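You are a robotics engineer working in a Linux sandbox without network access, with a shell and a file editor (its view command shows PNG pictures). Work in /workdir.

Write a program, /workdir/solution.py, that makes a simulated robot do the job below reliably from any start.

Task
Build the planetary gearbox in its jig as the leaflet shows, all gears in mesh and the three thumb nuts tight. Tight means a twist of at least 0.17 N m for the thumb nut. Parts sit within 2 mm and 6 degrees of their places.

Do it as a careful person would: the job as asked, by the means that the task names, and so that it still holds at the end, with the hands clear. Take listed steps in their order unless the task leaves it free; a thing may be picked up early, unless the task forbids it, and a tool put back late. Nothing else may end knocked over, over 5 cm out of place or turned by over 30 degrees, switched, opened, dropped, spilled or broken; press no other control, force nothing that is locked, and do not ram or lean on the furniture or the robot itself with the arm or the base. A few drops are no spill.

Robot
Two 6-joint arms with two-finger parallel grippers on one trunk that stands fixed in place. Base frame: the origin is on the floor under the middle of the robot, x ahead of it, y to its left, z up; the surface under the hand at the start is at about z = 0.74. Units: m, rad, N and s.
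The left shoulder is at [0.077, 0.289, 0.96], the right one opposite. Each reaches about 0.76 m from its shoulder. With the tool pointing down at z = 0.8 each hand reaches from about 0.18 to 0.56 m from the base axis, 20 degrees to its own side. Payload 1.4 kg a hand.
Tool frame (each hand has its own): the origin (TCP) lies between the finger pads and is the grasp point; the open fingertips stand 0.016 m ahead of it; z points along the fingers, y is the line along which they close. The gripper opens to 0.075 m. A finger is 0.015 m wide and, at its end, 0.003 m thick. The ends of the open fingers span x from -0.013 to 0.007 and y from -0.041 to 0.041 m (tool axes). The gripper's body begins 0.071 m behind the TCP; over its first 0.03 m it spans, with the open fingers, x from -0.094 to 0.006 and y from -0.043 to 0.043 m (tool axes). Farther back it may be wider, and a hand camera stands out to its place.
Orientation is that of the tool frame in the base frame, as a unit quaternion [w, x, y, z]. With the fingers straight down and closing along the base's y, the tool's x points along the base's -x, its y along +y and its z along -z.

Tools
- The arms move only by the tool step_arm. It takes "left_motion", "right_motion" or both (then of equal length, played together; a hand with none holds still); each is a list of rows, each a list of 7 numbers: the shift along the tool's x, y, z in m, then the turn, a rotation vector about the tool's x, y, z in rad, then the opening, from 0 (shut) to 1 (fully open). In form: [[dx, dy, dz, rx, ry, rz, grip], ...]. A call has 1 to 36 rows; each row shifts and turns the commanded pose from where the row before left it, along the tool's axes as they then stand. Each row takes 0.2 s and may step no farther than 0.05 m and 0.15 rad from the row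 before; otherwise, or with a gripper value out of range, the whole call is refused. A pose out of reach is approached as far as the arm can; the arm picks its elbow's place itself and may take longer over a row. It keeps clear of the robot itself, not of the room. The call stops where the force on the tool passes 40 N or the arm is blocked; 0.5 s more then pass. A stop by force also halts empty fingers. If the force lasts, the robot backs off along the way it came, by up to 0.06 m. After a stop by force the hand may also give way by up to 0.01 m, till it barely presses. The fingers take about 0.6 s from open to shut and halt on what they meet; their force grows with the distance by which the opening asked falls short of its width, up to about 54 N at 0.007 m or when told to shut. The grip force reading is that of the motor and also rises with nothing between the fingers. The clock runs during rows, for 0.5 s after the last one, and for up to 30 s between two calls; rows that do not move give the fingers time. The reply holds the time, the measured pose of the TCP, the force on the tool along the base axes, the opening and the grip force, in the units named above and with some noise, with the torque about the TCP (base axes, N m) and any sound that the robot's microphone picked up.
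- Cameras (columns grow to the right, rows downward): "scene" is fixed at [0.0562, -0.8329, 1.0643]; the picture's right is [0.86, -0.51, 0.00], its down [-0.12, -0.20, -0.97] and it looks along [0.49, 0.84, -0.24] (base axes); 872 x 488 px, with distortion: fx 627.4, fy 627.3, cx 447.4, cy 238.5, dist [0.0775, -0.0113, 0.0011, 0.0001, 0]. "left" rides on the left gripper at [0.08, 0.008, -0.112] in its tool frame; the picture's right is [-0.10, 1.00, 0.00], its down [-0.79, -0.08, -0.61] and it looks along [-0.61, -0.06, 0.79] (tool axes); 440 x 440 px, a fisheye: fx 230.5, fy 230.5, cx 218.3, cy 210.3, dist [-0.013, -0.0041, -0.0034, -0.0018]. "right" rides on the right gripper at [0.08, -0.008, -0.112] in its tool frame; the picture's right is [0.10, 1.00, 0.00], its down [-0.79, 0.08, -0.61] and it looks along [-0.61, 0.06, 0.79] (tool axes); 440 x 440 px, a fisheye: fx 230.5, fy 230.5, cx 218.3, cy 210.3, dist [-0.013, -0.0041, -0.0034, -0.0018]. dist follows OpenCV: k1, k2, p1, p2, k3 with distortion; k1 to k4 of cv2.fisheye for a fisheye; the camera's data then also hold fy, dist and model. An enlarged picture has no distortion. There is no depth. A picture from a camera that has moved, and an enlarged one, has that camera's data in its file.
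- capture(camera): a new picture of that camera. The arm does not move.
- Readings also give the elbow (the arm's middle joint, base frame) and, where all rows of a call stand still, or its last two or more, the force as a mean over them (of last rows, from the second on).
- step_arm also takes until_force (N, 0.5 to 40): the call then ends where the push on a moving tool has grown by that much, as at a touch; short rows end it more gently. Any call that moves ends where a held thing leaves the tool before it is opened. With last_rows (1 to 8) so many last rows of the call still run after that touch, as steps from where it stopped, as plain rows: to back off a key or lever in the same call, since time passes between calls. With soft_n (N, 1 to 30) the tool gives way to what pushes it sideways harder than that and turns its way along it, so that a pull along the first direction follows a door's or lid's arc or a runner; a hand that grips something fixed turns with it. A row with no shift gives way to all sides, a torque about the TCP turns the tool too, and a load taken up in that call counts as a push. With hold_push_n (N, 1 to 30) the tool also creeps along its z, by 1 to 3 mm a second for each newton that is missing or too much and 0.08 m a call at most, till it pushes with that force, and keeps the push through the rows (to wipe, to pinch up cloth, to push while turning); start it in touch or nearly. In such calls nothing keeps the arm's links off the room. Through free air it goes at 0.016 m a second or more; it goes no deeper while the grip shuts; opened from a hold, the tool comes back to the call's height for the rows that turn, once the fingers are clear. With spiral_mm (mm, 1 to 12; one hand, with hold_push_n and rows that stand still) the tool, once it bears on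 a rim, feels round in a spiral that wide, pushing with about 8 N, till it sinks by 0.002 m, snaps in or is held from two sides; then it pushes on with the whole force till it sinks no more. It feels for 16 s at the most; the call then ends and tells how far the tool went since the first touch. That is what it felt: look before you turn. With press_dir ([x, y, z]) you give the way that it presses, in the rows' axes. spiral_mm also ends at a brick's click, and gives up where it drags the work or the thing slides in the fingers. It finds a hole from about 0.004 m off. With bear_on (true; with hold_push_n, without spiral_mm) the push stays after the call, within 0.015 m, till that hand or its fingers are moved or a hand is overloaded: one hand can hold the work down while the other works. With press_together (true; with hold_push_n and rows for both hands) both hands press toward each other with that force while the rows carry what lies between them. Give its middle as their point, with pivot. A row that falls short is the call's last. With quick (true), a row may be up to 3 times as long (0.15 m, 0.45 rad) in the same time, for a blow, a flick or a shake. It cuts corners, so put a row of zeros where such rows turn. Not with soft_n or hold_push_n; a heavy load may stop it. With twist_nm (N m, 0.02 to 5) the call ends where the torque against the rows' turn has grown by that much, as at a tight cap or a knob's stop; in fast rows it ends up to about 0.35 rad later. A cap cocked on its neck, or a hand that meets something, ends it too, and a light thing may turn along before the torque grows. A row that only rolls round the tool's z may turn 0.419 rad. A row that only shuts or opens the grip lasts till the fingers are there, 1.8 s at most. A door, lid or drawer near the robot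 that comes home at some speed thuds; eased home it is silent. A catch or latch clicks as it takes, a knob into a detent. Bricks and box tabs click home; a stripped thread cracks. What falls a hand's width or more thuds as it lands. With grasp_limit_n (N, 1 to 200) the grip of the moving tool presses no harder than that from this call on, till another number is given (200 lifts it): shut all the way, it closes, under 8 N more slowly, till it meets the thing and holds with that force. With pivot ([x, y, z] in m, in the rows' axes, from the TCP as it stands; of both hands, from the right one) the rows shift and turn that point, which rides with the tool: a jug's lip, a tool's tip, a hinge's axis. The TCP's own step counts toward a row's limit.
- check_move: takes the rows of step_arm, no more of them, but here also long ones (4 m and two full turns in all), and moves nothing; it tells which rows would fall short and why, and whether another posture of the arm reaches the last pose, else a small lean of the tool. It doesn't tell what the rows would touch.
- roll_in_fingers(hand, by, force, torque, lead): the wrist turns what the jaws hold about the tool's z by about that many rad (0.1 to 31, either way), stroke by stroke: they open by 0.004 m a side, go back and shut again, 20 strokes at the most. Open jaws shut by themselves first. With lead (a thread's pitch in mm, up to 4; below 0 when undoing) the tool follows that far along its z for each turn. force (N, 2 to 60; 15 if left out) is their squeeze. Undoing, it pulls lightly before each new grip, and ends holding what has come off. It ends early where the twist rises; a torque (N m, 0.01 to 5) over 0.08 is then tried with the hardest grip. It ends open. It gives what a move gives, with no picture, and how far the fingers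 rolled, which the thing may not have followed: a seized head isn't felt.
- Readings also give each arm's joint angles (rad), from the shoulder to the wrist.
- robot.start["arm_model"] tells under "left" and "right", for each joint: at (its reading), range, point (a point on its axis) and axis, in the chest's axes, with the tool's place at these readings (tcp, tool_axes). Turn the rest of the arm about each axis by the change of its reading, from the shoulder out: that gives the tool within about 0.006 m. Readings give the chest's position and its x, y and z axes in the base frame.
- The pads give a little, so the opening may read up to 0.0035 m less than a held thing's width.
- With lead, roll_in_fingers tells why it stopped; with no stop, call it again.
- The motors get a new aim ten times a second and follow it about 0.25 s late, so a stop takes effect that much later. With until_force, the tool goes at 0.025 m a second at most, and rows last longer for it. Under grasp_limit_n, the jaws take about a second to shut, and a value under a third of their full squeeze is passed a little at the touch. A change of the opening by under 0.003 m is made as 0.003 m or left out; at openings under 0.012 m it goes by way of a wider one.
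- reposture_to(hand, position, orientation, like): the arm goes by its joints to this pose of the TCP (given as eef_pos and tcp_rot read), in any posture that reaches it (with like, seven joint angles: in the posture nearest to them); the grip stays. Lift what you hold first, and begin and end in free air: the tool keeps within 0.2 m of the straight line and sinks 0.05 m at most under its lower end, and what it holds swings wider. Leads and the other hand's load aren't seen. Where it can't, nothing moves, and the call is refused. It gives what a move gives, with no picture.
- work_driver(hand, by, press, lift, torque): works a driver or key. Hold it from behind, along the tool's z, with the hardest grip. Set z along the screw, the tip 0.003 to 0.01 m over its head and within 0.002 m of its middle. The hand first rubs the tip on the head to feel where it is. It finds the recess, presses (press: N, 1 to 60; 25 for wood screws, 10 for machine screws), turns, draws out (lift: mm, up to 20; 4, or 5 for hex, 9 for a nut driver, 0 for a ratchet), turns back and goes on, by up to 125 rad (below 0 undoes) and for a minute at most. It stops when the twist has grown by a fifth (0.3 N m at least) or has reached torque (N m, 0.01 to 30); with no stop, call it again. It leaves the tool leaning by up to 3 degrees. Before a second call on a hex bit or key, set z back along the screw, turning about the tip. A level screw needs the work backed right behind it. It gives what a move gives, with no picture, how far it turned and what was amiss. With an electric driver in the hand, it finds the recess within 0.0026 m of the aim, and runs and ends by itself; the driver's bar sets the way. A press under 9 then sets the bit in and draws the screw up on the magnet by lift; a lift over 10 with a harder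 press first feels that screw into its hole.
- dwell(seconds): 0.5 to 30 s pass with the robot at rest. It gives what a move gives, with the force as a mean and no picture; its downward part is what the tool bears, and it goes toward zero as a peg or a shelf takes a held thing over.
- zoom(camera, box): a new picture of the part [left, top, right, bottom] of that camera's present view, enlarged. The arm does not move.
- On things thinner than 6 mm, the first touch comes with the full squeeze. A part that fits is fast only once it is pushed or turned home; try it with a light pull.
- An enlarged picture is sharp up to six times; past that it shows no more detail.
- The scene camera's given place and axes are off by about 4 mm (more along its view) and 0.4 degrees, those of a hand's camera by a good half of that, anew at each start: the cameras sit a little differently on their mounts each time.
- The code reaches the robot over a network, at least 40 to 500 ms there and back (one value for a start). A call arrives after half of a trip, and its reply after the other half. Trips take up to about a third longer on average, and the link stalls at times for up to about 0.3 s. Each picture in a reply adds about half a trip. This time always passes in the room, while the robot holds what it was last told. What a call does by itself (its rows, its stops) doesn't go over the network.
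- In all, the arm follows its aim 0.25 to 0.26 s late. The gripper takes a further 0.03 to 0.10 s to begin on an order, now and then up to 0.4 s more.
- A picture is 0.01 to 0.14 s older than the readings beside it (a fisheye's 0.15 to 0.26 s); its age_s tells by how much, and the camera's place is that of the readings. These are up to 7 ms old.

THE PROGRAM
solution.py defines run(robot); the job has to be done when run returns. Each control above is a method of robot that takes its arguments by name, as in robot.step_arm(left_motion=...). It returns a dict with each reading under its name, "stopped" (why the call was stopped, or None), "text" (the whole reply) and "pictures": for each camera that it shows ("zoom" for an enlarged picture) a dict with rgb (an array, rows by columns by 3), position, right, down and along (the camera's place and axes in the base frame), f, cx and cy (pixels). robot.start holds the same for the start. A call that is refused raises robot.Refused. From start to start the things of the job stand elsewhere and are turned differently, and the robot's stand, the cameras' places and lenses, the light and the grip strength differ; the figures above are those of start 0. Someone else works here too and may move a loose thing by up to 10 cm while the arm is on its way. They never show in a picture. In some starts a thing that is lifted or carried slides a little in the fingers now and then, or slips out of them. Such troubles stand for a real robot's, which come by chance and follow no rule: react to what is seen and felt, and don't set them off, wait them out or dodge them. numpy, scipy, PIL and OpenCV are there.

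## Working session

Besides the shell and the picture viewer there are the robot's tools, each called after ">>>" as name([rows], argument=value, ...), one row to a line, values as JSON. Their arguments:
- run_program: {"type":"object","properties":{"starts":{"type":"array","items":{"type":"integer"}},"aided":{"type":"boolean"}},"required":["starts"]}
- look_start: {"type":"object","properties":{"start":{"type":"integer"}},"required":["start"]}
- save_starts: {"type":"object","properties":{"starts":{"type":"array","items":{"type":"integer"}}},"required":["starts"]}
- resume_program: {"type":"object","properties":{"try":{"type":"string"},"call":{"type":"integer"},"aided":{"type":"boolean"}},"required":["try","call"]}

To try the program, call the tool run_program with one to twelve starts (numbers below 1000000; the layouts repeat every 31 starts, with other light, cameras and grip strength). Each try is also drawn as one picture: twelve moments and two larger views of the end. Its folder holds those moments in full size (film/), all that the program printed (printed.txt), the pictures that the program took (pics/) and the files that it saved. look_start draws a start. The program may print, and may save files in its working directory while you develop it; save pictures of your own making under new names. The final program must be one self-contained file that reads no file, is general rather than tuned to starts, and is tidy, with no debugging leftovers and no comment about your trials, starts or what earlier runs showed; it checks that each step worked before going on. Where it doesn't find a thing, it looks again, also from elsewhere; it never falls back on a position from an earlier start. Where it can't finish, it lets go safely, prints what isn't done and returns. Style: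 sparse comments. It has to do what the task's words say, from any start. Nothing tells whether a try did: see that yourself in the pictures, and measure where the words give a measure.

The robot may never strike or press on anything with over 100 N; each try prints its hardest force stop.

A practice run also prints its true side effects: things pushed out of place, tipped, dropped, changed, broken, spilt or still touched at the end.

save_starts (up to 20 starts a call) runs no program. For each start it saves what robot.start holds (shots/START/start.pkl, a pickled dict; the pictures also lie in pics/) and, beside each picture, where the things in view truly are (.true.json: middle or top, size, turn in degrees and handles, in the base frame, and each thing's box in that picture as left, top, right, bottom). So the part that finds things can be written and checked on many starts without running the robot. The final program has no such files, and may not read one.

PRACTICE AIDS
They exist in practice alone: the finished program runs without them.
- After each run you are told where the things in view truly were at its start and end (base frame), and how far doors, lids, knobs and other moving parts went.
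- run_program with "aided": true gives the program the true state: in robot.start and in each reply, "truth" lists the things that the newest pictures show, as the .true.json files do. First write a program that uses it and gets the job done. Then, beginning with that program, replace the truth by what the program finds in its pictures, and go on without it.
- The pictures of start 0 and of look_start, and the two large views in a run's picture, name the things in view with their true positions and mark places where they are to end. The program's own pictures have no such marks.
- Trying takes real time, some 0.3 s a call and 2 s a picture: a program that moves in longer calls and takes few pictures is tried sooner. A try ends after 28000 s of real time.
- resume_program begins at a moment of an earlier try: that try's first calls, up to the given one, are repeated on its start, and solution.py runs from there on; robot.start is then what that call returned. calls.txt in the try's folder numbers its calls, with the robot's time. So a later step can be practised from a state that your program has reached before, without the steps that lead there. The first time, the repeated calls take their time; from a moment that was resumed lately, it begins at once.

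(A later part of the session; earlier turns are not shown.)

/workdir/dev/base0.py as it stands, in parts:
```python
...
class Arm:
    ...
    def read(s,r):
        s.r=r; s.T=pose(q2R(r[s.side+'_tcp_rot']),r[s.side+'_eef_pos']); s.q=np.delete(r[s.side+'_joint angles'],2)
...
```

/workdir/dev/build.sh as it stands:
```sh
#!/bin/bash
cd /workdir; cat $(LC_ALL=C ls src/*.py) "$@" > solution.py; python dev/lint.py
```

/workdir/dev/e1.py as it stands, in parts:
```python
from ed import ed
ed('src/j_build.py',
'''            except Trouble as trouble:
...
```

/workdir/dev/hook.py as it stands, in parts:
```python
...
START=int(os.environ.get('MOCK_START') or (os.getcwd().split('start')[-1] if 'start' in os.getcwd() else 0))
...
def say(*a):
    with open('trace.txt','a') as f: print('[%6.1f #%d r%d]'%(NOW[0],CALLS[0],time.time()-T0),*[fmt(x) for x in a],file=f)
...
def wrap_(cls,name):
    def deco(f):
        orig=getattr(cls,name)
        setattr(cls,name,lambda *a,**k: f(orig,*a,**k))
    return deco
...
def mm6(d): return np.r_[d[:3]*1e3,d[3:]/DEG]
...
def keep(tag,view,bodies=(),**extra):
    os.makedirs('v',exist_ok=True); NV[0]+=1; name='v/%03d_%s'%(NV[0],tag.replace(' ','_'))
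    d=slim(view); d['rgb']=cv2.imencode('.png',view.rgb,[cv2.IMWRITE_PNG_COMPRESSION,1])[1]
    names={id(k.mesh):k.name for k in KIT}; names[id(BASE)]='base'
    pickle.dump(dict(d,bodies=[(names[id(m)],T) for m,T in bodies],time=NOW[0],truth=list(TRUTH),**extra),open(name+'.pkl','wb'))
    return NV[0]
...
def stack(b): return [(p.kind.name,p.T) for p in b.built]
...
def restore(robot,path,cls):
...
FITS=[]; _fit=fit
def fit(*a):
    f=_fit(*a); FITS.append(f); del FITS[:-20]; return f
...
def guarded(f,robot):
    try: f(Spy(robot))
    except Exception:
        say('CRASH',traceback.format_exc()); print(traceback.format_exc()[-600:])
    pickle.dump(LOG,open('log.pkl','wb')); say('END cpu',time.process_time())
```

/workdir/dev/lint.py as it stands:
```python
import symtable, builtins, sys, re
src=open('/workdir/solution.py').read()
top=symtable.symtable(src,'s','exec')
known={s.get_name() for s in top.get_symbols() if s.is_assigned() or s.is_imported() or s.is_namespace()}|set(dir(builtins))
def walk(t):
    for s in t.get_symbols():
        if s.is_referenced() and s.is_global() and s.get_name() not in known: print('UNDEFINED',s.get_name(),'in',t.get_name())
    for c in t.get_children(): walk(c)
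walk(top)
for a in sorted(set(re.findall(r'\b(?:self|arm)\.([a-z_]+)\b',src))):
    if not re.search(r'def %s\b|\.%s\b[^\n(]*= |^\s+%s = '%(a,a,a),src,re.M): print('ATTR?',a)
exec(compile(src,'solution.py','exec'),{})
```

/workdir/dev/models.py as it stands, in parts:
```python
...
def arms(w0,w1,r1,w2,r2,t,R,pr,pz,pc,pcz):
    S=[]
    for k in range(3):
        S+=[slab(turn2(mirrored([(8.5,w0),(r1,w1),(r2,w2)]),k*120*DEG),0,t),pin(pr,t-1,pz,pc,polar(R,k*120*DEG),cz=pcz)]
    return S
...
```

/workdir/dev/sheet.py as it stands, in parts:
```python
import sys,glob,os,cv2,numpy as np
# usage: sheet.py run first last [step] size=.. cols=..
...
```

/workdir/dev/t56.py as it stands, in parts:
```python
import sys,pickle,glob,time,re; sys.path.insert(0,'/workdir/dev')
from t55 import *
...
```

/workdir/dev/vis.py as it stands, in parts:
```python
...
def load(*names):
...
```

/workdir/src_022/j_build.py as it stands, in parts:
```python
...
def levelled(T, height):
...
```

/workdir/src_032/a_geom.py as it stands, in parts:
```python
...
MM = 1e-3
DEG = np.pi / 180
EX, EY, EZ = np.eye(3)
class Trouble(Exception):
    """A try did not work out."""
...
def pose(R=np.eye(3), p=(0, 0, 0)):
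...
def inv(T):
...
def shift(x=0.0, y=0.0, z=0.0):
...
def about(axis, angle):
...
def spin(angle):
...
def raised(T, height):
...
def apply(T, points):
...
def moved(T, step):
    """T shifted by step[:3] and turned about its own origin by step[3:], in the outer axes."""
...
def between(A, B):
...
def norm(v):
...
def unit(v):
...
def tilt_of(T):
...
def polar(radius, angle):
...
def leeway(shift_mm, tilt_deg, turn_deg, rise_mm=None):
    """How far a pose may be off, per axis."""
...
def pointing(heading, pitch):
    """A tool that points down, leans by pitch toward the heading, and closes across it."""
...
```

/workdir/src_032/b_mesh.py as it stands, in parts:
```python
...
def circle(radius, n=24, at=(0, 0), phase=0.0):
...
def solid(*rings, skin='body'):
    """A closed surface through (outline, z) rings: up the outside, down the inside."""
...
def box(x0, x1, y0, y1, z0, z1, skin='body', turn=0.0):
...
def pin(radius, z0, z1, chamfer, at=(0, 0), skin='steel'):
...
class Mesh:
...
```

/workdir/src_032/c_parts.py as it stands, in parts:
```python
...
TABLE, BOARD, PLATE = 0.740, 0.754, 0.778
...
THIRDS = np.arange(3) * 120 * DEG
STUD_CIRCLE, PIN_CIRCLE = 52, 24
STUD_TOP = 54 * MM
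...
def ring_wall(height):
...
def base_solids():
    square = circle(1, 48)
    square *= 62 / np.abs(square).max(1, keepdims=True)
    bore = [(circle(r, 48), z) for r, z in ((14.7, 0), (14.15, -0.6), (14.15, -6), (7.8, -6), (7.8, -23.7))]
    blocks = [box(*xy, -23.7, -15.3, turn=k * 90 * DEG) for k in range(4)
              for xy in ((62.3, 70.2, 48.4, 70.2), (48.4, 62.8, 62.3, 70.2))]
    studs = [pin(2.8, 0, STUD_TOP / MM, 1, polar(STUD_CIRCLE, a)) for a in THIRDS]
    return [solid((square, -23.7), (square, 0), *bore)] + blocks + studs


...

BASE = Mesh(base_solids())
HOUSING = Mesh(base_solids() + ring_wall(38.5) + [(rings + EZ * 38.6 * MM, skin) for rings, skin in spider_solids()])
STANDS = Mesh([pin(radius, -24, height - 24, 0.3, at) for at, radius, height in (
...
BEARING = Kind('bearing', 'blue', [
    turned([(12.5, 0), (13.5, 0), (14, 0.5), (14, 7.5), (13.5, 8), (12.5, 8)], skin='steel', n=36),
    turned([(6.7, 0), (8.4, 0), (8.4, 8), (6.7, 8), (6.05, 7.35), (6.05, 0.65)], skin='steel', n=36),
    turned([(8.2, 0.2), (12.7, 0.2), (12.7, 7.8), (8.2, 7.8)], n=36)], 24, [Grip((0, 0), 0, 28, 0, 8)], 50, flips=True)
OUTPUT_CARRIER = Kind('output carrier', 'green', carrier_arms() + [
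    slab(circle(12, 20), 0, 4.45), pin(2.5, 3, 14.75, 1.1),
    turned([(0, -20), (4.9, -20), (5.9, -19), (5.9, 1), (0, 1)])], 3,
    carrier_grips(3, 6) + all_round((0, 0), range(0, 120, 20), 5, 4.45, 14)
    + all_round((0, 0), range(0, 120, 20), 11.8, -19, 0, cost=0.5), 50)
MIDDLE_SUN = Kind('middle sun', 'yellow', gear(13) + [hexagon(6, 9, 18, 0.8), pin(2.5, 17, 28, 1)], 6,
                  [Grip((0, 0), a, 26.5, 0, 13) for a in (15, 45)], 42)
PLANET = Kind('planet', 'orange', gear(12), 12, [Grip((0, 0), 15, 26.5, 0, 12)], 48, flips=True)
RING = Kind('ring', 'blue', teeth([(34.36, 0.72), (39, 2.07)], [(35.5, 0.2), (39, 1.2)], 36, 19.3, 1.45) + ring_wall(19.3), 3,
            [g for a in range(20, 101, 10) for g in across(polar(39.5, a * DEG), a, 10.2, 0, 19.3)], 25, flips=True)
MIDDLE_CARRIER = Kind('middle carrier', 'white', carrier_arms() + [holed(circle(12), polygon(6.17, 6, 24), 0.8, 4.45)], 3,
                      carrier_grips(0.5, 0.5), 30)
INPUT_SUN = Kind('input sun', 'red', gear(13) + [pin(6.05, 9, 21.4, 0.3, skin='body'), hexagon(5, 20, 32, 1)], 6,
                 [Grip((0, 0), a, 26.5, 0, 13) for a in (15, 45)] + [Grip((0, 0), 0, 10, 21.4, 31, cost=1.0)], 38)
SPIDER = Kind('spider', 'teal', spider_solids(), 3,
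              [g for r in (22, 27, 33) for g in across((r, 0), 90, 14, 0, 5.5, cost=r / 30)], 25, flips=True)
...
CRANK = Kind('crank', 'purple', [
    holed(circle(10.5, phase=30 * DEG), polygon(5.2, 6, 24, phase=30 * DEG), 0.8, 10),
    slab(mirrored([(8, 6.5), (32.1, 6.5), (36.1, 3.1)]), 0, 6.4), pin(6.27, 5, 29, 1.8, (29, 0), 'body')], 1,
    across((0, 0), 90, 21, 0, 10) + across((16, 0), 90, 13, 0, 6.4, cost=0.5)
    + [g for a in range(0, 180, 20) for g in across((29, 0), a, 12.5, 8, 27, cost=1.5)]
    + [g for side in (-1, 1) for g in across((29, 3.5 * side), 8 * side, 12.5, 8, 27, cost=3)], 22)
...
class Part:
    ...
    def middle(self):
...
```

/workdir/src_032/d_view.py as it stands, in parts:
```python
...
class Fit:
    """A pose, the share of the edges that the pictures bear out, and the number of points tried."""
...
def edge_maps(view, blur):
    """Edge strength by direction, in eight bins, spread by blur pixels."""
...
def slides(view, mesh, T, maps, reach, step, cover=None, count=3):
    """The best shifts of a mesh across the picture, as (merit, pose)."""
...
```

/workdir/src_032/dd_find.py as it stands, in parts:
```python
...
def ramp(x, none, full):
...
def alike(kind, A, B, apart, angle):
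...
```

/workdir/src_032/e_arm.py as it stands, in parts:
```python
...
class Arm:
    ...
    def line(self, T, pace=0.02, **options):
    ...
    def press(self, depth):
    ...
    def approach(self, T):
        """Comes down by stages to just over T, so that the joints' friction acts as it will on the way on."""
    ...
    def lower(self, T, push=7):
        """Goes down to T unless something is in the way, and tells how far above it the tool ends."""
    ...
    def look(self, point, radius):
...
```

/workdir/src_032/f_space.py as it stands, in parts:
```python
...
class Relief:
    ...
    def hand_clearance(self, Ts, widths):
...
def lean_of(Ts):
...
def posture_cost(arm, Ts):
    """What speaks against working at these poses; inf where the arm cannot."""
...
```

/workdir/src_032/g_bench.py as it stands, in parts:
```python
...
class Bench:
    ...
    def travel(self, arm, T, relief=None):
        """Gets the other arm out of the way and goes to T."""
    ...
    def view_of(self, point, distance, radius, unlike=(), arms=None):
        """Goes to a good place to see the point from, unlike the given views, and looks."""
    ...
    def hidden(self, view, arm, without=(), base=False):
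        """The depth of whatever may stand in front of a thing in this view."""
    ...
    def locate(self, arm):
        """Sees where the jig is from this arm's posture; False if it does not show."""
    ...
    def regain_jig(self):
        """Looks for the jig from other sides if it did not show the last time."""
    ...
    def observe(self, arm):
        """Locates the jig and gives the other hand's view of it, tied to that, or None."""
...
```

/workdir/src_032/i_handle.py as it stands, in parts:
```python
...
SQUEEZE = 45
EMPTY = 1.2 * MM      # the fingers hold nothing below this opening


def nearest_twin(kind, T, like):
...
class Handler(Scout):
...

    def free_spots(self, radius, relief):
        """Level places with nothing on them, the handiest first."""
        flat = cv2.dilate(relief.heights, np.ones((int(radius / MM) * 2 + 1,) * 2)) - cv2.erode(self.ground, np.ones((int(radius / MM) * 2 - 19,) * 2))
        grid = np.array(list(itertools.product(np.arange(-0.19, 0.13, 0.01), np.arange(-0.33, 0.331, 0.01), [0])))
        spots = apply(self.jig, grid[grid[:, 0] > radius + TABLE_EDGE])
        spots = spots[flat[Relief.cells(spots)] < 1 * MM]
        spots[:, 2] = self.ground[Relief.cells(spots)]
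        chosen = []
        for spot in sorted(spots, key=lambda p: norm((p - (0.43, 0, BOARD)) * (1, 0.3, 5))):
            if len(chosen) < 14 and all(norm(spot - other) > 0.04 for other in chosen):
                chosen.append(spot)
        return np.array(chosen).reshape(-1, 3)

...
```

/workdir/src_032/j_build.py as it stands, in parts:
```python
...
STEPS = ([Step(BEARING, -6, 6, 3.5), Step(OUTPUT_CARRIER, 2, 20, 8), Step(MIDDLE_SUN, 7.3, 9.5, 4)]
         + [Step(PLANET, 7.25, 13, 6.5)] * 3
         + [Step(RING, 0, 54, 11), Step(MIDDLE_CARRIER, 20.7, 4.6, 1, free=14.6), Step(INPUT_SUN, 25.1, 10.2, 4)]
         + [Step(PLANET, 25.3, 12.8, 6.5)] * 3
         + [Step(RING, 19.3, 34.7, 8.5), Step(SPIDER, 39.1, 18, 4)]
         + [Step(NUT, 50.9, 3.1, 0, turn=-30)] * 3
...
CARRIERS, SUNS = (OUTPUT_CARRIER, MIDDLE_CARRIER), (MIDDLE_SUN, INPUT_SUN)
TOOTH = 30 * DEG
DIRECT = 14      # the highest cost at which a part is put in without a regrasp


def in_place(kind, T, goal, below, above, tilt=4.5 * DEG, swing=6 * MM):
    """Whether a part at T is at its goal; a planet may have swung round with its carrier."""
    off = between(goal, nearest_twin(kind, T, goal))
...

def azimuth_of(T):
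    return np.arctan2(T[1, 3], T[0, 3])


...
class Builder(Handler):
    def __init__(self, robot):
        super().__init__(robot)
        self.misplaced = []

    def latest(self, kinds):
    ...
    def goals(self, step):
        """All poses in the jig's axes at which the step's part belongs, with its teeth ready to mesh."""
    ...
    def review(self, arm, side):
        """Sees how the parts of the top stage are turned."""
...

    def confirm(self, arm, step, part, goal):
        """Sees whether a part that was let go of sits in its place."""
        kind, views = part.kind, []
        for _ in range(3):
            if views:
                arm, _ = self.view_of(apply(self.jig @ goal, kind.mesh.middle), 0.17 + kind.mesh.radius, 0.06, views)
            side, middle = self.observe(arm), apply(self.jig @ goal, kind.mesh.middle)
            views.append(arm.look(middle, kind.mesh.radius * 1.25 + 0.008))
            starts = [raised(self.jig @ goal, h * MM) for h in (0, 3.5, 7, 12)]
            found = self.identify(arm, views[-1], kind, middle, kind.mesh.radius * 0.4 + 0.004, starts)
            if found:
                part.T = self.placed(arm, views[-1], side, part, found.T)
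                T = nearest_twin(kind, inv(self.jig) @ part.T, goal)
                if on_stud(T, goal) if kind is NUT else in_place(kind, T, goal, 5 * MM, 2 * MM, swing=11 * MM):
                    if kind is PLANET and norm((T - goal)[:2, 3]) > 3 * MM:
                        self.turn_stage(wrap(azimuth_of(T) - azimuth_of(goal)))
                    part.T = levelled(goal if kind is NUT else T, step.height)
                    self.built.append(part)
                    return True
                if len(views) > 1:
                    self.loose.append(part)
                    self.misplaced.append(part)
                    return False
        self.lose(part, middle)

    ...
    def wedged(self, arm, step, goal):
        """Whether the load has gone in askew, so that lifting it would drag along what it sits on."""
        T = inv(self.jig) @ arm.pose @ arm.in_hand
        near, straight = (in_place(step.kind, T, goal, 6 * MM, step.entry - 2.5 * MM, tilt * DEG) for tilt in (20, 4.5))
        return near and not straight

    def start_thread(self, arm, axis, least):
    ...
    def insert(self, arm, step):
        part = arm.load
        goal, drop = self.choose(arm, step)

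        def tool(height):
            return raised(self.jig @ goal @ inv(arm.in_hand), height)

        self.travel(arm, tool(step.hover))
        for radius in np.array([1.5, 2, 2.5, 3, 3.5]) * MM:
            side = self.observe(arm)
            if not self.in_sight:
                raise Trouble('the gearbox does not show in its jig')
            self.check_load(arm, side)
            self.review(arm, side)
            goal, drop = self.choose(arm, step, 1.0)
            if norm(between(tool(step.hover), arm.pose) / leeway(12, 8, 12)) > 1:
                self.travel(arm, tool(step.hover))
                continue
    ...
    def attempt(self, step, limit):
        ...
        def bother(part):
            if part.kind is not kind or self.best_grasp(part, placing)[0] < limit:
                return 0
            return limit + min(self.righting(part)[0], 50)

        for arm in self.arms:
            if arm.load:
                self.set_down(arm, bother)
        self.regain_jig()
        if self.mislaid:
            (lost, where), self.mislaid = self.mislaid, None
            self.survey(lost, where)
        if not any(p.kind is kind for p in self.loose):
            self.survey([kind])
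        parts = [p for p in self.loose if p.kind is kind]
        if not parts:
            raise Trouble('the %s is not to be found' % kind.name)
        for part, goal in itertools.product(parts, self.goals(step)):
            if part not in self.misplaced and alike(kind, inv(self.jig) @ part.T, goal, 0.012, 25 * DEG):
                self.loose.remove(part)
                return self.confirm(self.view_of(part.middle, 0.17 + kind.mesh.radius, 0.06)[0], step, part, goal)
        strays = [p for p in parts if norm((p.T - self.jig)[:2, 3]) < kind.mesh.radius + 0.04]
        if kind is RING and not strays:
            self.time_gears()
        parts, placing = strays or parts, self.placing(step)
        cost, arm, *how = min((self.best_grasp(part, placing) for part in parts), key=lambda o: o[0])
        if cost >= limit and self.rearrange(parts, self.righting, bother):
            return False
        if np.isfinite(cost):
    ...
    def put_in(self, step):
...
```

```bash
cd /workdir; python - <<'EOF'
import sys; sys.path.insert(0,'/workdir/dev'); from ed import ed
ed('src/c_parts.py',
'''    blocks = [box(*xy, -23.7, -15.3, turn=k * 90 * DEG) for k in range(4)
              for xy in ((62.3, 70.2, 48.4, 70.2), (48.4, 62.8, 62.3, 70.2))]
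    studs = [pin(2.8, 0, STUD_TOP / MM, 1, polar(STUD_CIRCLE, a)) for a in THIRDS]
    return [solid((square, -23.7), (square, 0), *bore)] + blocks + studs
''','''    studs = [pin(2.8, 0, STUD_TOP / MM, 1, polar(STUD_CIRCLE, a)) for a in THIRDS]
    return [solid((square, -23.7), (square, 0), *bore)] + studs
''',
'''BASE = Mesh(base_solids())
HOUSING = Mesh(base_solids() + ring_wall(38.5) +''','''BLOCKS = [box(*xy, -23.7, -15.3, turn=k * 90 * DEG) for k in range(4) for xy in ((62.3, 70.2, 48.4, 70.2), (48.4, 62.8, 62.3, 70.2))]
BARE_BASE, BASE = Mesh(base_solids()), Mesh(base_solids() + BLOCKS)
HOUSING = Mesh(base_solids() + BLOCKS + ring_wall(38.5) +''')
ed('src/i_handle.py',
'''EMPTY = 1.2 * MM      # the fingers hold nothing below this opening
''','''EMPTY = 1.2 * MM      # the fingers hold nothing below this opening
FINGERTIP = np.array([4.5, 0, 16]) * MM
''',
'''    def free_spots(self, radius, relief):''','''    def push(self, points, drag=(0, 0, 0)):
        """Presses the shut fingertips on the highest of these points in the jig that a hand gets at."""
        R = pointing(np.arange(-180, 180, 15)[:, None] * DEG, np.arange(0, 57, 7) * DEG).reshape(-1, 3, 3)
        Ts, relief, heights = pose(R, apply(self.jig, points)[:, None] - R @ FINGERTIP), self.relief(), points[:, 2:]
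        costs = np.array([posture_cost(arm, Ts) for arm in self.arms]) + 12 * ramp(heights, heights.max(), heights.min() - MM)
        ok = np.isfinite(costs).any(0)
        costs[:, ok] -= relief.hand_clearance(raised(Ts[ok], 3 * MM), 0.0).clip(max=MM) / (0.5 * MM)
        which, spot, k = np.unravel_index(np.argmin(costs), costs.shape)
        if np.isinf(costs[which, spot, k]):
            raise Trouble('a part that sits askew is out of reach')
        arm = self.arms[which]
        arm.opening = 0.0
        self.travel(arm, raised(Ts[spot, k], 0.02), relief)
        self.locate(arm)
        T = pose(R[k], apply(self.jig, points[spot]) - R[k] @ FINGERTIP)
        arm.approach(raised(T, 3 * MM))
        arm.lower(raised(T, -8 * MM))
        arm.press(4 * MM)
        arm.line(shift(*drag) @ arm.goal, 0.002)
        arm.line(raised(T, 0.03), 0.01)

    def free_spots(self, radius, relief):''')
ed('src/j_build.py',
'''DIRECT = 14      # the highest cost at which a part is put in without a regrasp
''','''DIRECT = 14      # the highest cost at which a part is put in without a regrasp
# The radius and height in mm at which a part can be pressed home.
PRESS_AT = {BEARING: (10.5, 8), OUTPUT_CARRIER: (9, 4.45), MIDDLE_SUN: (0, 28), RING: (41.5, 19.3),
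            INPUT_SUN: (0, 32), SPIDER: (11, 5.5), CRANK: (8.5, 10)}
''',
'''def azimuth_of(T):''','''def entered(step, T, goal, tilt):
    return in_place(step.kind, T, goal, 6 * MM, step.entry - 2.5 * MM, tilt)


def azimuth_of(T):''',
'''        near, straight = (in_place(step.kind, T, goal, 6 * MM, step.entry - 2.5 * MM, tilt * DEG) for tilt in (20, 4.5))
        return near and not straight
''','''        return entered(step, T, goal, 20 * DEG) and not entered(step, T, goal, 4.5 * DEG)

    def press_home(self, kind, T):
        radius, height = PRESS_AT[kind]
        self.push(apply(T, np.c_[circle(radius, 24 if radius else 1), np.full(24 if radius else 1, height)] * MM))

    def level_base(self):
        """Sees whether the base has been tipped up onto a block of the jig, and if so pushes it back."""
        views = []
        for _ in range(4):
            arm, view = self.view_of(apply(self.jig, EZ * 0.012), 0.27, 0.1, views)
            views.append(view)
            T = self.base_pose(arm, view)
            if tilt_of(T) < 2.5 * DEG:
                return
            self.push(apply(inv(self.jig) @ T, np.c_[circle(70, 4, phase=45 * DEG), np.zeros(4)] * MM), unit(T[:3, 2] * (1, 1, 0)) * 8 * MM)
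''',
'''    def confirm(self, arm, step, part, goal):''','''    def lifted_sun(self, arm, side):
        """The top sun's pose if its carrier has tilted and levered it up, else None."""
        sun = self.latest(SUNS)
        views = [arm.look(apply(self.jig, sun.middle), 0.03)] + [side] * bool(side)
        covers = [self.hidden(view, arm, [sun], base=True) for view in views]
        starts = [raised(self.jig @ sun.T, h * MM) @ spin(a * DEG) for h in (0, 3, 6) for a in range(-20, 31, 10)]
        best = max((fit(views, sun.mesh, T, leeway(1.5, 4, 10, 2), (9, 5, 3), covers) for T in starts), key=lambda f: f.score)
        T = inv(self.jig) @ best.T
        return T if best.score > 0.3 and T[2, 3] > sun.T[2, 3] + 2 * MM else None

    def base_pose(self, arm, view):
        """The pose of the base, which may be tilted in the jig."""
        cover, maps, level = self.hidden(view, arm), edge_maps(view, 2.5), levelled(self.jig, PLATE)
        tipped = [moved(level, np.r_[0, 0, 4.5 * MM, polar(4 * DEG, a * DEG), 0]) for a in range(0, 360, 45)]
        fits = [fit([view], BARE_BASE, T, leeway(4, 2, 1.5, 3), (10, 6, 3), [cover])
                for start in [level] + tipped for _, T in slides(view, BARE_BASE, start, maps, 24, 3, cover, 1)]
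        return max((f for f in fits if f.score > 0.4), key=lambda f: f.score - 0.5 * tilt_of(f.T), default=Fit(level)).T

    def confirm(self, arm, step, part, goal):''',
'''            views.append(arm.look(middle, kind.mesh.radius * 1.25 + 0.008))
''','''            views.append(arm.look(middle, kind.mesh.radius * 1.25 + 0.008))
            sun = self.lifted_sun(arm, side) if kind is PLANET and len(views) < 3 else None
            if sun is not None:
                self.press_home(self.latest(SUNS).kind, sun)
                continue
''',
'''            if part not in self.misplaced and alike(kind, inv(self.jig) @ part.T, goal, 0.012, 25 * DEG):
                self.loose.remove(part)
''','''            T, failures = inv(self.jig) @ part.T, self.misplaced.count(part)
            stuck = 0 < failures < 3 and kind in PRESS_AT and entered(step, T, goal, 20 * DEG)
            if stuck or not failures and alike(kind, T, goal, 0.012, 25 * DEG):
                if stuck:
                    self.press_home(kind, T)
                self.loose.remove(part)
''',
'''        self.regain_jig()
        if self.mislaid:''','''        if self.upset:
            self.upset = False
            self.level_base()
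        self.regain_jig()
        if self.mislaid:''',
'''        self.misplaced = []
''','''        self.misplaced, self.upset = [], False
''',
'''        self.travel(arm, tool(step.hover))
        for radius''','''        self.travel(arm, tool(step.hover))
        self.upset = True
        for radius''',
'''                    self.built.append(part)
                    return True''','''                    self.built.append(part)
                    self.upset = False
                    return True''')
EOF
cat >> dev/hook.py <<'EOF'
@wrap_(Handler,'push')
def _(o,self,points,*a):
    say('PUSH',points[points[:,2].argmax()]*1e3,*[np.array(x)*1e3 for x in a]); o(self,points,*a); say(' pushed with',self.busy.name,'lean %.0f'%(lean_of(self.busy.pose)/DEG),apply(inv(self.jig)@self.busy.pose,FINGERTIP)*1e3)
@wrap_(Builder,'base_pose')
def _(o,self,arm,view):
    del FITS[:]; T=o(self,arm,view); f=next((f for f in FITS if f.T is T),Fit(T)); n=keep('base',view,[(BASE,T)],jig=self.jig,built=stack(self))
    say('BASE v%d'%n,'edge',f.score,'tilt %.1f'%(tilt_of(T)/DEG),mm6(between(self.jig,T))); return T
@wrap_(Builder,'lifted_sun')
def _(o,self,arm,side):
    r=o(self,arm,side); b=max(FITS[-18:],key=lambda f:f.score); sun=self.latest(SUNS); n=keep('sun',LASTVIEW[0],[(sun.mesh,b.T)],jig=self.jig)
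    say('sun v%d'%n if r is None else 'SUN LIFTED v%d'%n,'edge',b.score,'n %d'%b.count,mm6(between(sun.T,inv(self.jig)@b.T))); return r
EOF
cat > dev/exp11.py <<'EOF'
def fromtruth(b,things,name,kind,height,pick=None):
    t=[t for t in things if t['name']==name and 'centre' in t and norm(np.array(t['centre'][:2])-b.jig[:2,3])<0.04]
    return t
def main(robot):
    S=pickle.load(open('/workdir/runs/033_start%d/state_s.pkl'%START,'rb'))
    b=restore(robot,'033_start%d/state_s.pkl'%START,Fitter)
    for a in b.arms: a.aim=a.read; a.opening=a.width
    def take(kind,near=None):
        ps=[p for p in b.loose if p.kind is kind]; p=min(ps,key=lambda p:norm(p.middle[:2]-near)) if near is not None else ps[0]
        b.loose.remove(p); return p
    def built(kind,h,yaw,at=(0,0),near=None):
        p=take(kind,near); p.T=pose(about(EZ,yaw*DEG),(*at,h*MM)); b.built.append(p); return p
    exec(open('/workdir/dev/case%d.py'%START).read(),dict(globals(),**locals()))
def run(robot): guarded(main,robot)
EOF
cat > dev/case256.py <<'EOF'
b.busy=b.arms[1]; part=take(BEARING); b.upset=True
r=b.confirm(b.arms[1],STEPS[0],part,b.goals(STEPS[0])[0])
if not r: b.put_in(STEPS[0])
b.put_in(STEPS[1])
EOF
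dev/build.sh dev/hook.py dev/exp11.py; python dev/sheet.py runs/032_start256 122-124 130-132 size=400 cols=3
```

```text
ATTR? told
6
```

View /workdir/dev/a.png

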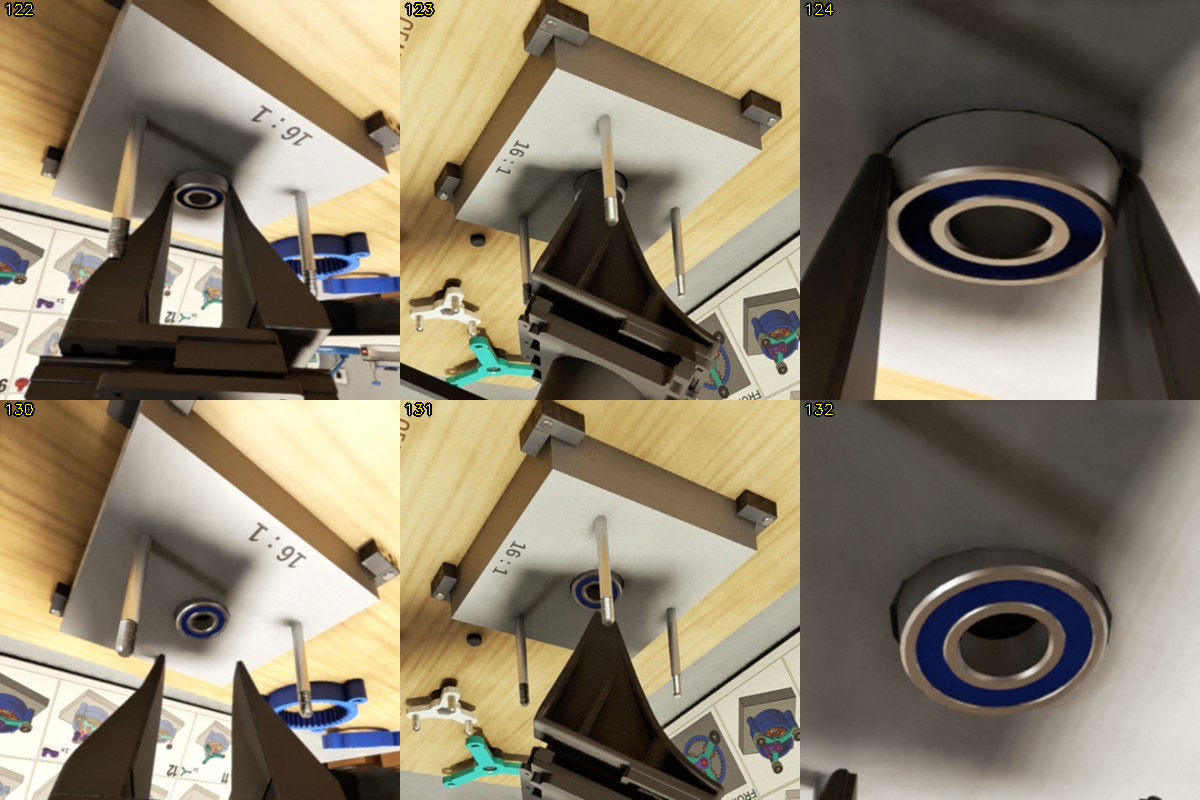

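>>> resume_program(try="032_start256", call=106, aided=true)

```text
start 256: the program ran to its end; ended at 221 s after 53 calls; force stops 0; side effects: none; picture: runs/034_start256/film.png
truly, at the start (base frame, m): output bearing middle [0.515, -0.092, 0.758], turned -90.0 degrees; output carrier middle [0.658, -0.135, 0.772], turned 1.0 degrees; middle carrier middle [0.53, -0.177, 0.77], turned -110.0 degrees; middle sun gear middle [0.421, -0.104, 0.768], turned 174.0 degrees; input sun gear middle [0.464, -0.157, 0.77], turned 11.0 degrees; planet gear middle [0.439, 0.104, 0.76], turned -96.0 degrees; planet gear middle [0.411, 0.274, 0.76], turned -39.0 degrees; planet gear middle [0.498, 0.367, 0.76], turned -92.0 degrees; planet gear middle [0.412, 0.39, 0.746], turned -18.0 degrees; planet gear middle [0.393, -0.001, 0.753], turned 91.0 degrees; planet gear middle [0.429, 0.206, 0.76], turned -178.0 degrees; ring gear middle [0.66, 0.362, 0.76], turned -61.0 degrees; ring gear middle [0.614, 0.194, 0.764], turned -148.0 degrees; gearbox spider middle [0.613, -0.258, 0.767], turned -82.0 degrees; hand crank middle [0.371, -0.27, 0.749], turned -99.0 degrees; thumb nut middle [0.395, -0.054, 0.75], turned -29.0 degrees
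truly, at the end (base frame, m): output bearing middle [0.541, 0.019, 0.776], turned -70.0 degrees; output carrier middle [0.54, 0.025, 0.778], turned 10.0 degrees; middle carrier middle [0.53, -0.177, 0.77], turned -110.0 degrees; middle sun gear middle [0.421, -0.104, 0.768], turned 174.0 degrees; input sun gear middle [0.464, -0.157, 0.77], turned 11.0 degrees; planet gear middle [0.439, 0.104, 0.76], turned -96.0 degrees; planet gear middle [0.411, 0.274, 0.76], turned -39.0 degrees; planet gear middle [0.498, 0.367, 0.76], turned -92.0 degrees; planet gear middle [0.412, 0.39, 0.746], turned -18.0 degrees; planet gear middle [0.393, -0.001, 0.753], turned 91.0 degrees; planet gear middle [0.429, 0.206, 0.76], turned -178.0 degrees; ring gear middle [0.66, 0.362, 0.76], turned -61.0 degrees; ring gear middle [0.614, 0.194, 0.764], turned -148.0 degrees; gearbox spider middle [0.613, -0.258, 0.767], turned -82.0 degrees; hand crank middle [0.371, -0.27, 0.749], turned -99.0 degrees; thumb nut middle [0.395, -0.054, 0.75], turned -29.0 degrees
```

```bash
cd /workdir; cut -c1-170 runs/034_start256/trace.txt | head -70
```

```text
[ 154.7 #79 r139] jig v1 edge 0.62 n 621 change [0.3 -1.3 0.9 0.2 -0.1 -0.0]
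[ 154.7 #80 r140] jig v2 edge 0.76 n 681 change [0.0 2.7 -0.7 -0.2 0.2 -0.1]
[ 154.7 #81 r142] identify v3 bearing OK edge 0.51 col 0.87 n 791 tilt 10 [-0.2 -0.0 0.5] low 773.1
[ 154.7 #81 r142]  ranged v4 by 0.5 edge 0.52 n 137 miss 0.1 angle 68
[ 163.7 #85 r150] jig v5 edge 0.64 n 715 change [1.1 1.0 -2.0 -0.3 0.0 -0.0]
[ 163.7 #86 r151] jig v6 edge 0.59 n 707 change [-0.7 -0.6 0.2 -0.0 0.3 0.1]
[ 163.7 #87 r153] identify v7 bearing OK edge 0.48 col 0.95 n 686 tilt 10 [1.1 -3.2 -4.4] low 766.1
[ 163.7 #87 r153]  ranged v8 by -5.7 edge 0.58 n 122 miss 0.3 angle 79
[ 163.7 #87 r153] MISPLACED bearing [0.7 -0.4 2.4 -4.3 -9.0 -1.4]
[ 163.7 #87 r153] === STEP 0 bearing
[ 167.9 #89 r156] BASE v9 edge 0.68 tilt 0.4 [0.7 2.0 1.1 -0.1 -0.3 0.2]
[ 167.9 #89 r156] PUSH [8.3 -5.2 6.1]
[ 170.5 #91 r159] jig v10 edge 0.68 n 653 change [-2.5 -0.1 0.0 0.3 -0.0 0.0]
[ 177.0 #97 r163]  approach [-0.1 0.5 -0.1 -0.1 0.1 0.0] calls 6
[ 177.0 #98 r170]     TRUE output bearing [10.8 -6.1 -0.9] yaw -71 tilt 0
[ 178.9 #98 r170] STOP stopped in row 3 (left hand): the force on the tool changed by as much as was asked; the commanded pose now lies on the row's line
[ 178.9 #98 r170]  lower [-0.1 0.5 10.9 -0.1 0.1 0.0] -> [-0.1 -0.1 4.8 -0.4 -0.2 -0.0] F [-1.5 0.9 2.3]
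[ 182.7 #100 r188]  pushed with left lean 28 [8.9 -5.2 31.8]
[ 185.2 #103 r191] jig v11 edge 0.65 n 640 change [0.4 -0.8 -0.1 -0.1 -0.1 -0.1]
[ 185.2 #104 r192] jig v12 edge 0.59 n 701 change [1.0 0.5 0.4 -0.2 0.4 0.2]
[ 185.2 #105 r193] identify v13 bearing OK edge 0.43 col 0.86 n 696 tilt 1 [0.8 -0.3 -2.7] low 770.0
[ 185.2 #105 r193]  ranged v14 by -1.0 edge 0.55 n 114 miss 0.1 angle 61
[ 185.2 #105 r193] PLACED bearing [0.3 -0.0 0.1 0.2 0.7 -6.6]
[ 185.2 #105 r193] CHECKPOINT 0 105
[ 185.2 #105 r193] === STEP 1 output carrier
[ 185.2 #105 r196] PICK output carrier right lean 35 in part 35 tilt 0 w 5.00 slack 0.43
[ 196.3 #108 r205] identify v15 output carrier OK edge 0.58 col 0.90 n 417 tilt 0 [119.9 -158.7 5.3] low 757.0
[ 202.5 #112 r209]  lower [1.1 -1.0 16.6 -0.1 -0.0 -0.3] -> [1.5 -0.5 -0.2 0.0 -0.1 -0.3] F [-1.6 -0.3 0.6]
[ 202.5 #113 r213]     TRUE output carrier [127.6 -163.7 -5.1] yaw 0 tilt 0
[ 203.8 #113 r213]  picked width 3.3 [3.6 0.1 0.2 0.1 -0.7 -0.2] [3.2 0.6 2.0]
[ 203.8 #113 r213]  goal [0.0 0.0 2.0 -20.0] drop 0.00 lean 36 slack 0.88
[ 203.8 #114 r221]     TRUE output carrier [11.7 1.8 29.2] yaw 9 tilt 1
[ 208.6 #115 r222] jig v16 edge 0.66 n 612 change [1.0 -0.3 0.8 0.0 0.2 0.1]
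[ 208.6 #116 r224] jig v17 edge 0.78 n 650 change [0.8 4.1 0.6 -0.1 0.0 0.0]
[ 208.6 #117 r225]  ranged v18 by -0.1 edge 0.62 n 150 miss 0.2 angle 77
[ 208.6 #117 r225] held v19 output carrier edge 0.59 width 3.3 change [-0.0 -1.4 1.5 -0.1 -0.3 -0.3]
[ 208.6 #117 r225]  goal [0.0 0.0 2.0 -20.0] drop 0.00 lean 35 slack 0.86
[ 212.9 #120 r232]  approach [0.0 0.3 1.5 -0.1 -0.0 -0.1] calls 3
[ 212.9 #121 r236]     TRUE output carrier [7.6 0.1 9.5] yaw 9 tilt 0
[ 214.2 #121 r236]  lower [0.0 0.3 12.5 -0.1 -0.0 -0.1] -> [0.4 -0.5 0.4 -0.2 0.1 -0.1] F [-3.4 -2.4 -0.6]
[ 214.2 #122 r238] jig v20 edge 0.64 n 580 change [-0.0 -0.6 0.4 -0.0 0.0 -0.0]
[ 214.2 #123 r242] jig v21 edge 0.77 n 627 change [0.8 4.6 0.2 -0.1 0.0 0.1]
[ 214.2 #124 r244]  ranged v22 by 0.1 edge 0.64 n 126 miss 0.0 angle 76
[ 214.2 #124 r244] held v23 output carrier edge 0.60 width 3.3 change [0.1 -0.0 -0.0 -0.1 0.2 -0.1]
[ 214.2 #124 r244]  on course [-0.0 -0.3 0.0 -0.2 0.2 0.2]
[ 214.2 #125 r248]     TRUE output carrier [7.6 0.7 2.1] yaw 9 tilt 0
[ 217.6 #126 r251]  lower [0.1 -0.2 9.1 -0.2 0.2 0.2] -> [0.7 -0.7 -0.0 0.2 -0.1 0.0] F [-0.4 1.4 0.0]
[ 217.6 #126 r251]  release tilt 0 lean 36
[ 217.6 #127 r256]     TRUE output carrier [8.6 0.7 0.1] yaw 9 tilt 0
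[ 220.1 #128 r257] jig v24 edge 0.64 n 632 change [0.4 0.3 0.8 0.1 -0.1 -0.0]
[ 220.1 #129 r258] jig v25 edge 0.77 n 669 change [0.4 4.2 -0.7 -0.1 0.1 0.1]
[ 220.1 #130 r260] identify v26 output carrier OK edge 0.57 col 0.94 n 385 tilt 0 [0.3 -0.1 7.8] low 761.2
[ 220.1 #130 r260]  ranged v27 by 0.2 edge 0.56 n 149 miss -0.0 angle 71
[ 220.1 #130 r260] PLACED output carrier [0.5 -0.1 0.3 -0.2 0.2 0.2]
[ 220.1 #130 r260] CHECKPOINT 1 130
[ 220.1 #130 r260] END cpu 11.59
```

```bash
cd /workdir; cat > dev/case253.py <<'EOF'
built(BEARING,-6,0); built(OUTPUT_CARRIER,2,10); built(MIDDLE_SUN,7.3,0)
for a,near in ((10,(0.553,0.166)),(130,(0.597,0.366)),(250,(0.52,0.275))): built(PLANET,7.25,0,polar(0.024,a*DEG),np.array(near))
built(RING,0,0,near=np.array((0.656,0.169))); built(MIDDLE_CARRIER,20.7,66); built(INPUT_SUN,25.1,0)
arm=min(b.arms,key=lambda a:norm(a.pose[:2,3]-b.jig[:2,3])); b.busy=arm
part=take(PLANET,np.array((0.524,0.393))); b.upset=True
step=STEPS[9]; G=b.goals(step); goal=G[np.argmin(G[:,0,3])]
b.review(arm,b.observe(arm)); G=b.goals(step); goal=G[np.argmin(G[:,0,3])]
r=b.confirm(arm,step,part,goal)
if not r: b.put_in(step)
for s in STEPS[10:12]: b.put_in(s)
EOF
cat > dev/case250.py <<'EOF'
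built(BEARING,-6,0); built(OUTPUT_CARRIER,2,51)
arm=min(b.arms,key=lambda a:norm(a.pose[:2,3]-b.jig[:2,3])); b.busy=arm
part=take(MIDDLE_SUN); b.upset=True
step=STEPS[2]; goal=b.goals(step)[0]
try: r=b.confirm(arm,step,part,goal)
except Trouble as e: say('TROUBLE',e); r=False
if not r: b.put_in(step)
b.put_in(STEPS[3])
EOF
sed -i 's/for a in b.arms: a.aim=a.read; a.opening=a.width/for a in b.arms: a.aim=a.read; a.opening=a.width\n    CALLS[0]=0/' dev/exp11.py; dev/build.sh dev/hook.py dev/exp11.py
```

```text
ATTR? told
```

>>> resume_program(try="032_start250", call=171, aided=true)

```text
start 250: the program ran to its end; ended at 366 s after 75 calls; force stops 0; side effects: none; picture: runs/035_start250/film.png
truly, at the start (base frame, m): output bearing middle [0.407, -0.267, 0.758], turned 76.0 degrees; output carrier middle [0.518, -0.129, 0.774], turned -78.0 degrees; middle carrier middle [0.43, -0.177, 0.77], turned -110.0 degrees; middle sun gear middle [0.271, -0.074, 0.75], turned 121.0 degrees; input sun gear middle [0.408, -0.38, 0.751], turned 130.0 degrees; planet gear middle [0.294, 0.256, 0.753], turned 105.0 degrees; planet gear middle [0.356, 0.185, 0.76], turned -103.0 degrees; planet gear middle [0.307, 0.124, 0.76], turned -95.0 degrees; planet gear middle [0.353, 0.266, 0.76], turned -83.0 degrees; planet gear middle [0.4, 0.269, 0.76], turned -103.0 degrees; planet gear middle [0.345, 0.365, 0.76], turned 123.0 degrees; ring gear middle [0.505, 0.331, 0.764], turned -129.0 degrees; ring gear middle [0.506, 0.169, 0.764], turned -94.0 degrees; gearbox spider middle [0.513, -0.258, 0.767], turned -82.0 degrees; hand crank middle [0.304, 0.002, 0.768], turned -55.0 degrees; thumb nut middle [0.322, -0.211, 0.761], turned 3.0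 degrees
truly, at the end (base frame, m): output bearing middle [0.44, 0.019, 0.781], turned 124.0 degrees; output carrier middle [0.444, 0.023, 0.783], turned -42.0 degrees; middle carrier middle [0.43, -0.177, 0.77], turned -110.0 degrees; middle sun gear middle [0.441, 0.019, 0.804], turned -61.0 degrees; input sun gear middle [0.408, -0.38, 0.751], turned 130.0 degrees; planet gear middle [0.294, 0.256, 0.753], turned 104.0 degrees; planet gear middle [0.356, 0.185, 0.76], turned -103.0 degrees; planet gear middle [0.307, 0.124, 0.76], turned -95.0 degrees; planet gear middle [0.353, 0.266, 0.76], turned -83.0 degrees; planet gear middle [0.4, 0.269, 0.76], turned -103.0 degrees; planet gear middle [0.345, 0.365, 0.76], turned 123.0 degrees; ring gear middle [0.505, 0.331, 0.764], turned -129.0 degrees; ring gear middle [0.506, 0.169, 0.764], turned -94.0 degrees; gearbox spider middle [0.513, -0.258, 0.767], turned -82.0 degrees; hand crank middle [0.304, 0.002, 0.768], turned -55.0 degrees; thumb nut middle [0.322, -0.211, 0.761], turned 3.0 degrees
 line 2289, in <lambda>
    setattr(cls,name,lambda *a,**k: f(orig,*a,**k))
                                    ~^^^^^^^^^^^^^
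  File "solution.py", line 2478, in _
    try: return o(self,step,*a)
                ~^^^^^^^^^^^^^^
  File "solution.py", line 2235, in attempt
    if not super().attempt(step, limit):
           ~~~~~~~~~~~~~~~^^^^^^^^^^^^^
  File "solution.py", line 2038, in attempt
    self.regain_jig()
    ~~~~~~~~~~~~~~~^^
  File "solution.py", line 1275, in regain_jig
    raise Defeat('the gearbox is no longer in its jig')
<run_path>.Defeat: the gearbox is no longer in its jig
```

>>> resume_program(try="032_start253", call=445, aided=true)

```text
start 253: the program ran to its end; ended at 1149 s after 436 calls; force stops 0; side effects: none; picture: runs/036_start253/film.png
truly, at the start (base frame, m): output bearing middle [0.469, -0.159, 0.758], turned 144.0 degrees; output carrier middle [0.685, -0.109, 0.772], turned 34.0 degrees; middle carrier middle [0.58, -0.177, 0.77], turned -110.0 degrees; middle sun gear middle [0.418, -0.28, 0.75], turned -158.0 degrees; input sun gear middle [0.486, 0.08, 0.77], turned -121.0 degrees; planet gear middle [0.448, 0.235, 0.754], turned -28.0 degrees; planet gear middle [0.553, 0.166, 0.76], turned -86.0 degrees; planet gear middle [0.597, 0.366, 0.76], turned -101.0 degrees; planet gear middle [0.52, 0.275, 0.76], turned -23.0 degrees; planet gear middle [0.524, 0.393, 0.746], turned 166.0 degrees; planet gear middle [0.466, 0.377, 0.754], turned 90.0 degrees; ring gear middle [0.723, 0.301, 0.764], turned -174.0 degrees; ring gear middle [0.656, 0.169, 0.764], turned -94.0 degrees; gearbox spider middle [0.663, -0.258, 0.767], turned -82.0 degrees; hand crank middle [0.535, -0.295, 0.768], turned 116.0 degrees; thumb nut middle [0.462, 0.015, 0.761], turned -59.0 degrees
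truly, at the end (base frame, m): output bearing middle [0.59, 0.02, 0.776], turned 155.0 degrees; output carrier middle [0.586, 0.025, 0.778], turned 37.0 degrees; middle carrier middle [0.589, 0.022, 0.811], turned -47.0 degrees; middle sun gear middle [0.59, 0.02, 0.799], turned 91.0 degrees; input sun gear middle [0.586, 0.016, 0.825], turned 133.0 degrees; planet gear middle [0.485, 0.167, 0.76], turned 64.0 degrees; planet gear middle [0.614, 0.023, 0.791], turned -121.0 degrees; planet gear middle [0.581, -0.002, 0.791], turned -152.0 degrees; planet gear middle [0.612, 0.002, 0.803], turned -76.0 degrees; planet gear middle [0.562, 0.025, 0.806], turned -130.0 degrees; planet gear middle [0.575, 0.039, 0.791], turned -30.0 degrees; ring gear middle [0.723, 0.301, 0.764], turned -174.0 degrees; ring gear middle [0.598, 0.02, 0.788], turned -90.0 degrees; gearbox spider middle [0.663, -0.258, 0.767], turned -82.0 degrees; hand crank middle [0.535, -0.294, 0.768], turned 116.0 degrees; thumb nut middle [0.462, 0.015, 0.761], turned -60.0 degrees
~~~~^^^^^^^^^^^^^^^^^^^^^^^^^^^^^^^^^^^^^^^^^^^^^^^^^^^^^^^^^^^^^^^^^^^^^^^^
  File "<string>", line 10, in <module>
  File "solution.py", line 2289, in <lambda>
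    setattr(cls,name,lambda *a,**k: f(orig,*a,**k))
                                    ~^^^^^^^^^^^^^
  File "solution.py", line 2487, in _
    i=len(self.built); say('=== STEP',i,step.kind.name); o(self,step); checkpoint(self,str(i))
                                                         ~^^^^^^^^^^^
  File "solution.py", line 2080, in put_in
    raise Defeat(reason)
<run_path>.Defeat: the planet is not where it was thought to be
```

```bash
cd /workdir; ls -d runs/03[5-9]*; cut -c1-150 runs/035_start250/trace.txt | sed -E 's/^\[ *([0-9]+\.[0-9]) #([0-9]+) r([0-9]+)\]/\1/' | head -70
```

```text
runs/035_start250
runs/036_start253
256.6 NO JIG v1 edge 0.29 n 583 change None
256.6 NO JIG v2 edge 0.34 n 648 change None
256.6  NO SIDE VIEW
256.6 identify v3 middle sun OK edge 0.55 col 0.92 n 763 tilt 4 [-0.6 -1.6 20.5] low 788.5
262.6 jig v4 edge 0.44 n 532 change [-1.7 0.3 1.3 0.0 0.4 1.3]
262.6 NO JIG v5 edge 0.35 n 663 change None
262.6  NO SIDE VIEW
262.6 identify v6 middle sun OK edge 0.67 col 0.90 n 721 tilt 4 [0.2 -0.6 20.7] low 790.0
262.6 MISPLACED middle sun [-0.4 -0.6 4.3 0.2 3.5 4.2]
262.6 === STEP 2 middle sun
267.3 BASE v7 edge 0.71 tilt 4.1 [1.8 -1.3 3.8 -0.0 3.7 0.2]
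267.3 PUSH [-47.8 48.0 7.1] [8.0 0.1 0.0]
274.1 NO JIG v8 edge 0.36 n 542 change None
278.0  approach [0.2 -0.2 1.2 0.1 0.1 0.2] calls 3
279.3 STOP stopped in row 3 (left hand): the force on the tool changed by as much as was asked; the commanded pose now lies on the row's l
279.3  lower [0.2 -0.2 12.2 0.1 0.1 0.2] -> [0.7 -0.1 7.5 -0.0 -0.1 0.2] F [0.2 0.1 1.5]
283.6  pushed with left lean 14 [-47.3 48.5 33.7]
285.1  FREE FINGERS 18.08 0.00 75.00
286.9 BASE v9 edge 0.71 tilt 4.2 [1.5 -2.2 3.3 -0.8 3.7 -0.3]
286.9 PUSH [-48.2 -51.5 7.1] [7.8 1.6 0.0]
293.8 NO JIG v10 edge 0.36 n 545 change None
300.0  approach [0.2 -0.4 0.8 0.1 -0.1 0.1] calls 6
301.5 STOP stopped in row 3 (right hand): the force on the tool changed by as much as was asked; the commanded pose now lies on the row's 
301.5  lower [0.2 -0.4 11.8 0.1 -0.1 0.1] -> [0.4 -0.4 7.8 0.2 -0.3 0.1] F [-0.4 -0.3 1.8]
305.8  pushed with right lean 14 [-48.7 -50.9 35.2]
307.3  FREE FINGERS 19.67 0.00 75.00
310.9 BASE v11 edge 0.78 tilt 4.0 [0.3 1.0 3.2 -0.4 3.6 0.1]
310.9 PUSH [-49.1 -48.5 6.6] [8.0 0.9 0.0]
315.3 NO JIG v12 edge 0.36 n 567 change None
319.0  approach [0.3 0.2 1.0 0.0 0.2 0.1] calls 3
320.4 STOP stopped in row 3 (right hand): the force on the tool changed by as much as was asked; the commanded pose now lies on the row's 
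320.4  lower [0.3 0.2 12.0 0.0 0.2 0.1] -> [0.1 0.1 8.3 0.1 0.2 0.1] F [0.0 0.2 2.9]
324.7  pushed with right lean 14 [-47.4 -47.7 34.6]
326.2  FREE FINGERS 15.42 0.00 75.00
329.1 BASE v13 edge 0.79 tilt 4.3 [3.0 -2.4 3.1 -0.2 3.9 -0.1]
329.1 PUSH [-46.5 -51.9 6.6] [8.0 0.4 0.0]
332.8 NO JIG v14 edge 0.35 n 565 change None
339.0  approach [0.7 0.7 1.0 -0.0 -0.3 -0.0] calls 6
340.4 STOP stopped in row 3 (right hand): the force on the tool changed by as much as was asked; the commanded pose now lies on the row's 
340.4  lower [0.7 0.7 12.0 -0.0 -0.3 -0.0] -> [0.4 0.3 8.0 0.1 -0.4 -0.1] F [-1.1 -0.4 2.5]
344.7  pushed with right lean 14 [-45.9 -51.3 35.0]
346.4  FREE FINGERS 20.43 0.00 75.00
348.2 NO JIG v15 edge 0.41 n 576 change None
354.8 NO JIG v16 edge 0.42 n 604 change None
359.0 NO JIG v17 edge 0.41 n 670 change None
366.0 NO JIG v18 edge 0.40 n 676 change None
366.0 CRASH Traceback (most recent call last):
  File "solution.py", line 2494, in guarded
    try: f(Spy(robot))
         ~^^^^^^^^^^^^
  File "solution.py", line 2522, in main
    exec(open('/workdir/dev/case%d.py'%START).read(),dict(globals(),**locals()))
    ~~~~^^^^^^^^^^^^^^^^^^^^^^^^^^^^^^^^^^^^^^^^^^^^^^^^^^^^^^^^^^^^^^^^^^^^^^^^
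  File "<string>", line 7, in <module>
  File "solution.py", line 2289, in <lambda>
    setattr(cls,name,lambda *a,**k: f(orig,*a,**k))
                                    ~^^^^^^^^^^^^^
  File "solution.py", line 2487, in _
    i=len(self.built); say('=== STEP',i,step.kind.name); o(self,step); checkpoint(self,str(i))
                                                         ~^^^^^^^^^^^
  File "solution.py", line 2076, in put_in
    if self.attempt(step, DIRECT + tries):
       ~~~~~~~~~~~~^^^^^^^^^^^^^^^^^^^^^^
  File "solution.py", line 2289, in <lambda>
    setattr(cls,name,lambda *a,**k: f(orig,*a,**k))
                                    ~^^^^^^^^^^^^^
  File "solution.py", line 2478, in _
    try: return o(self,step,*a)
                ~^^^^^^^^^^^^^^
  File "solution.py", line 2235, in attempt
```

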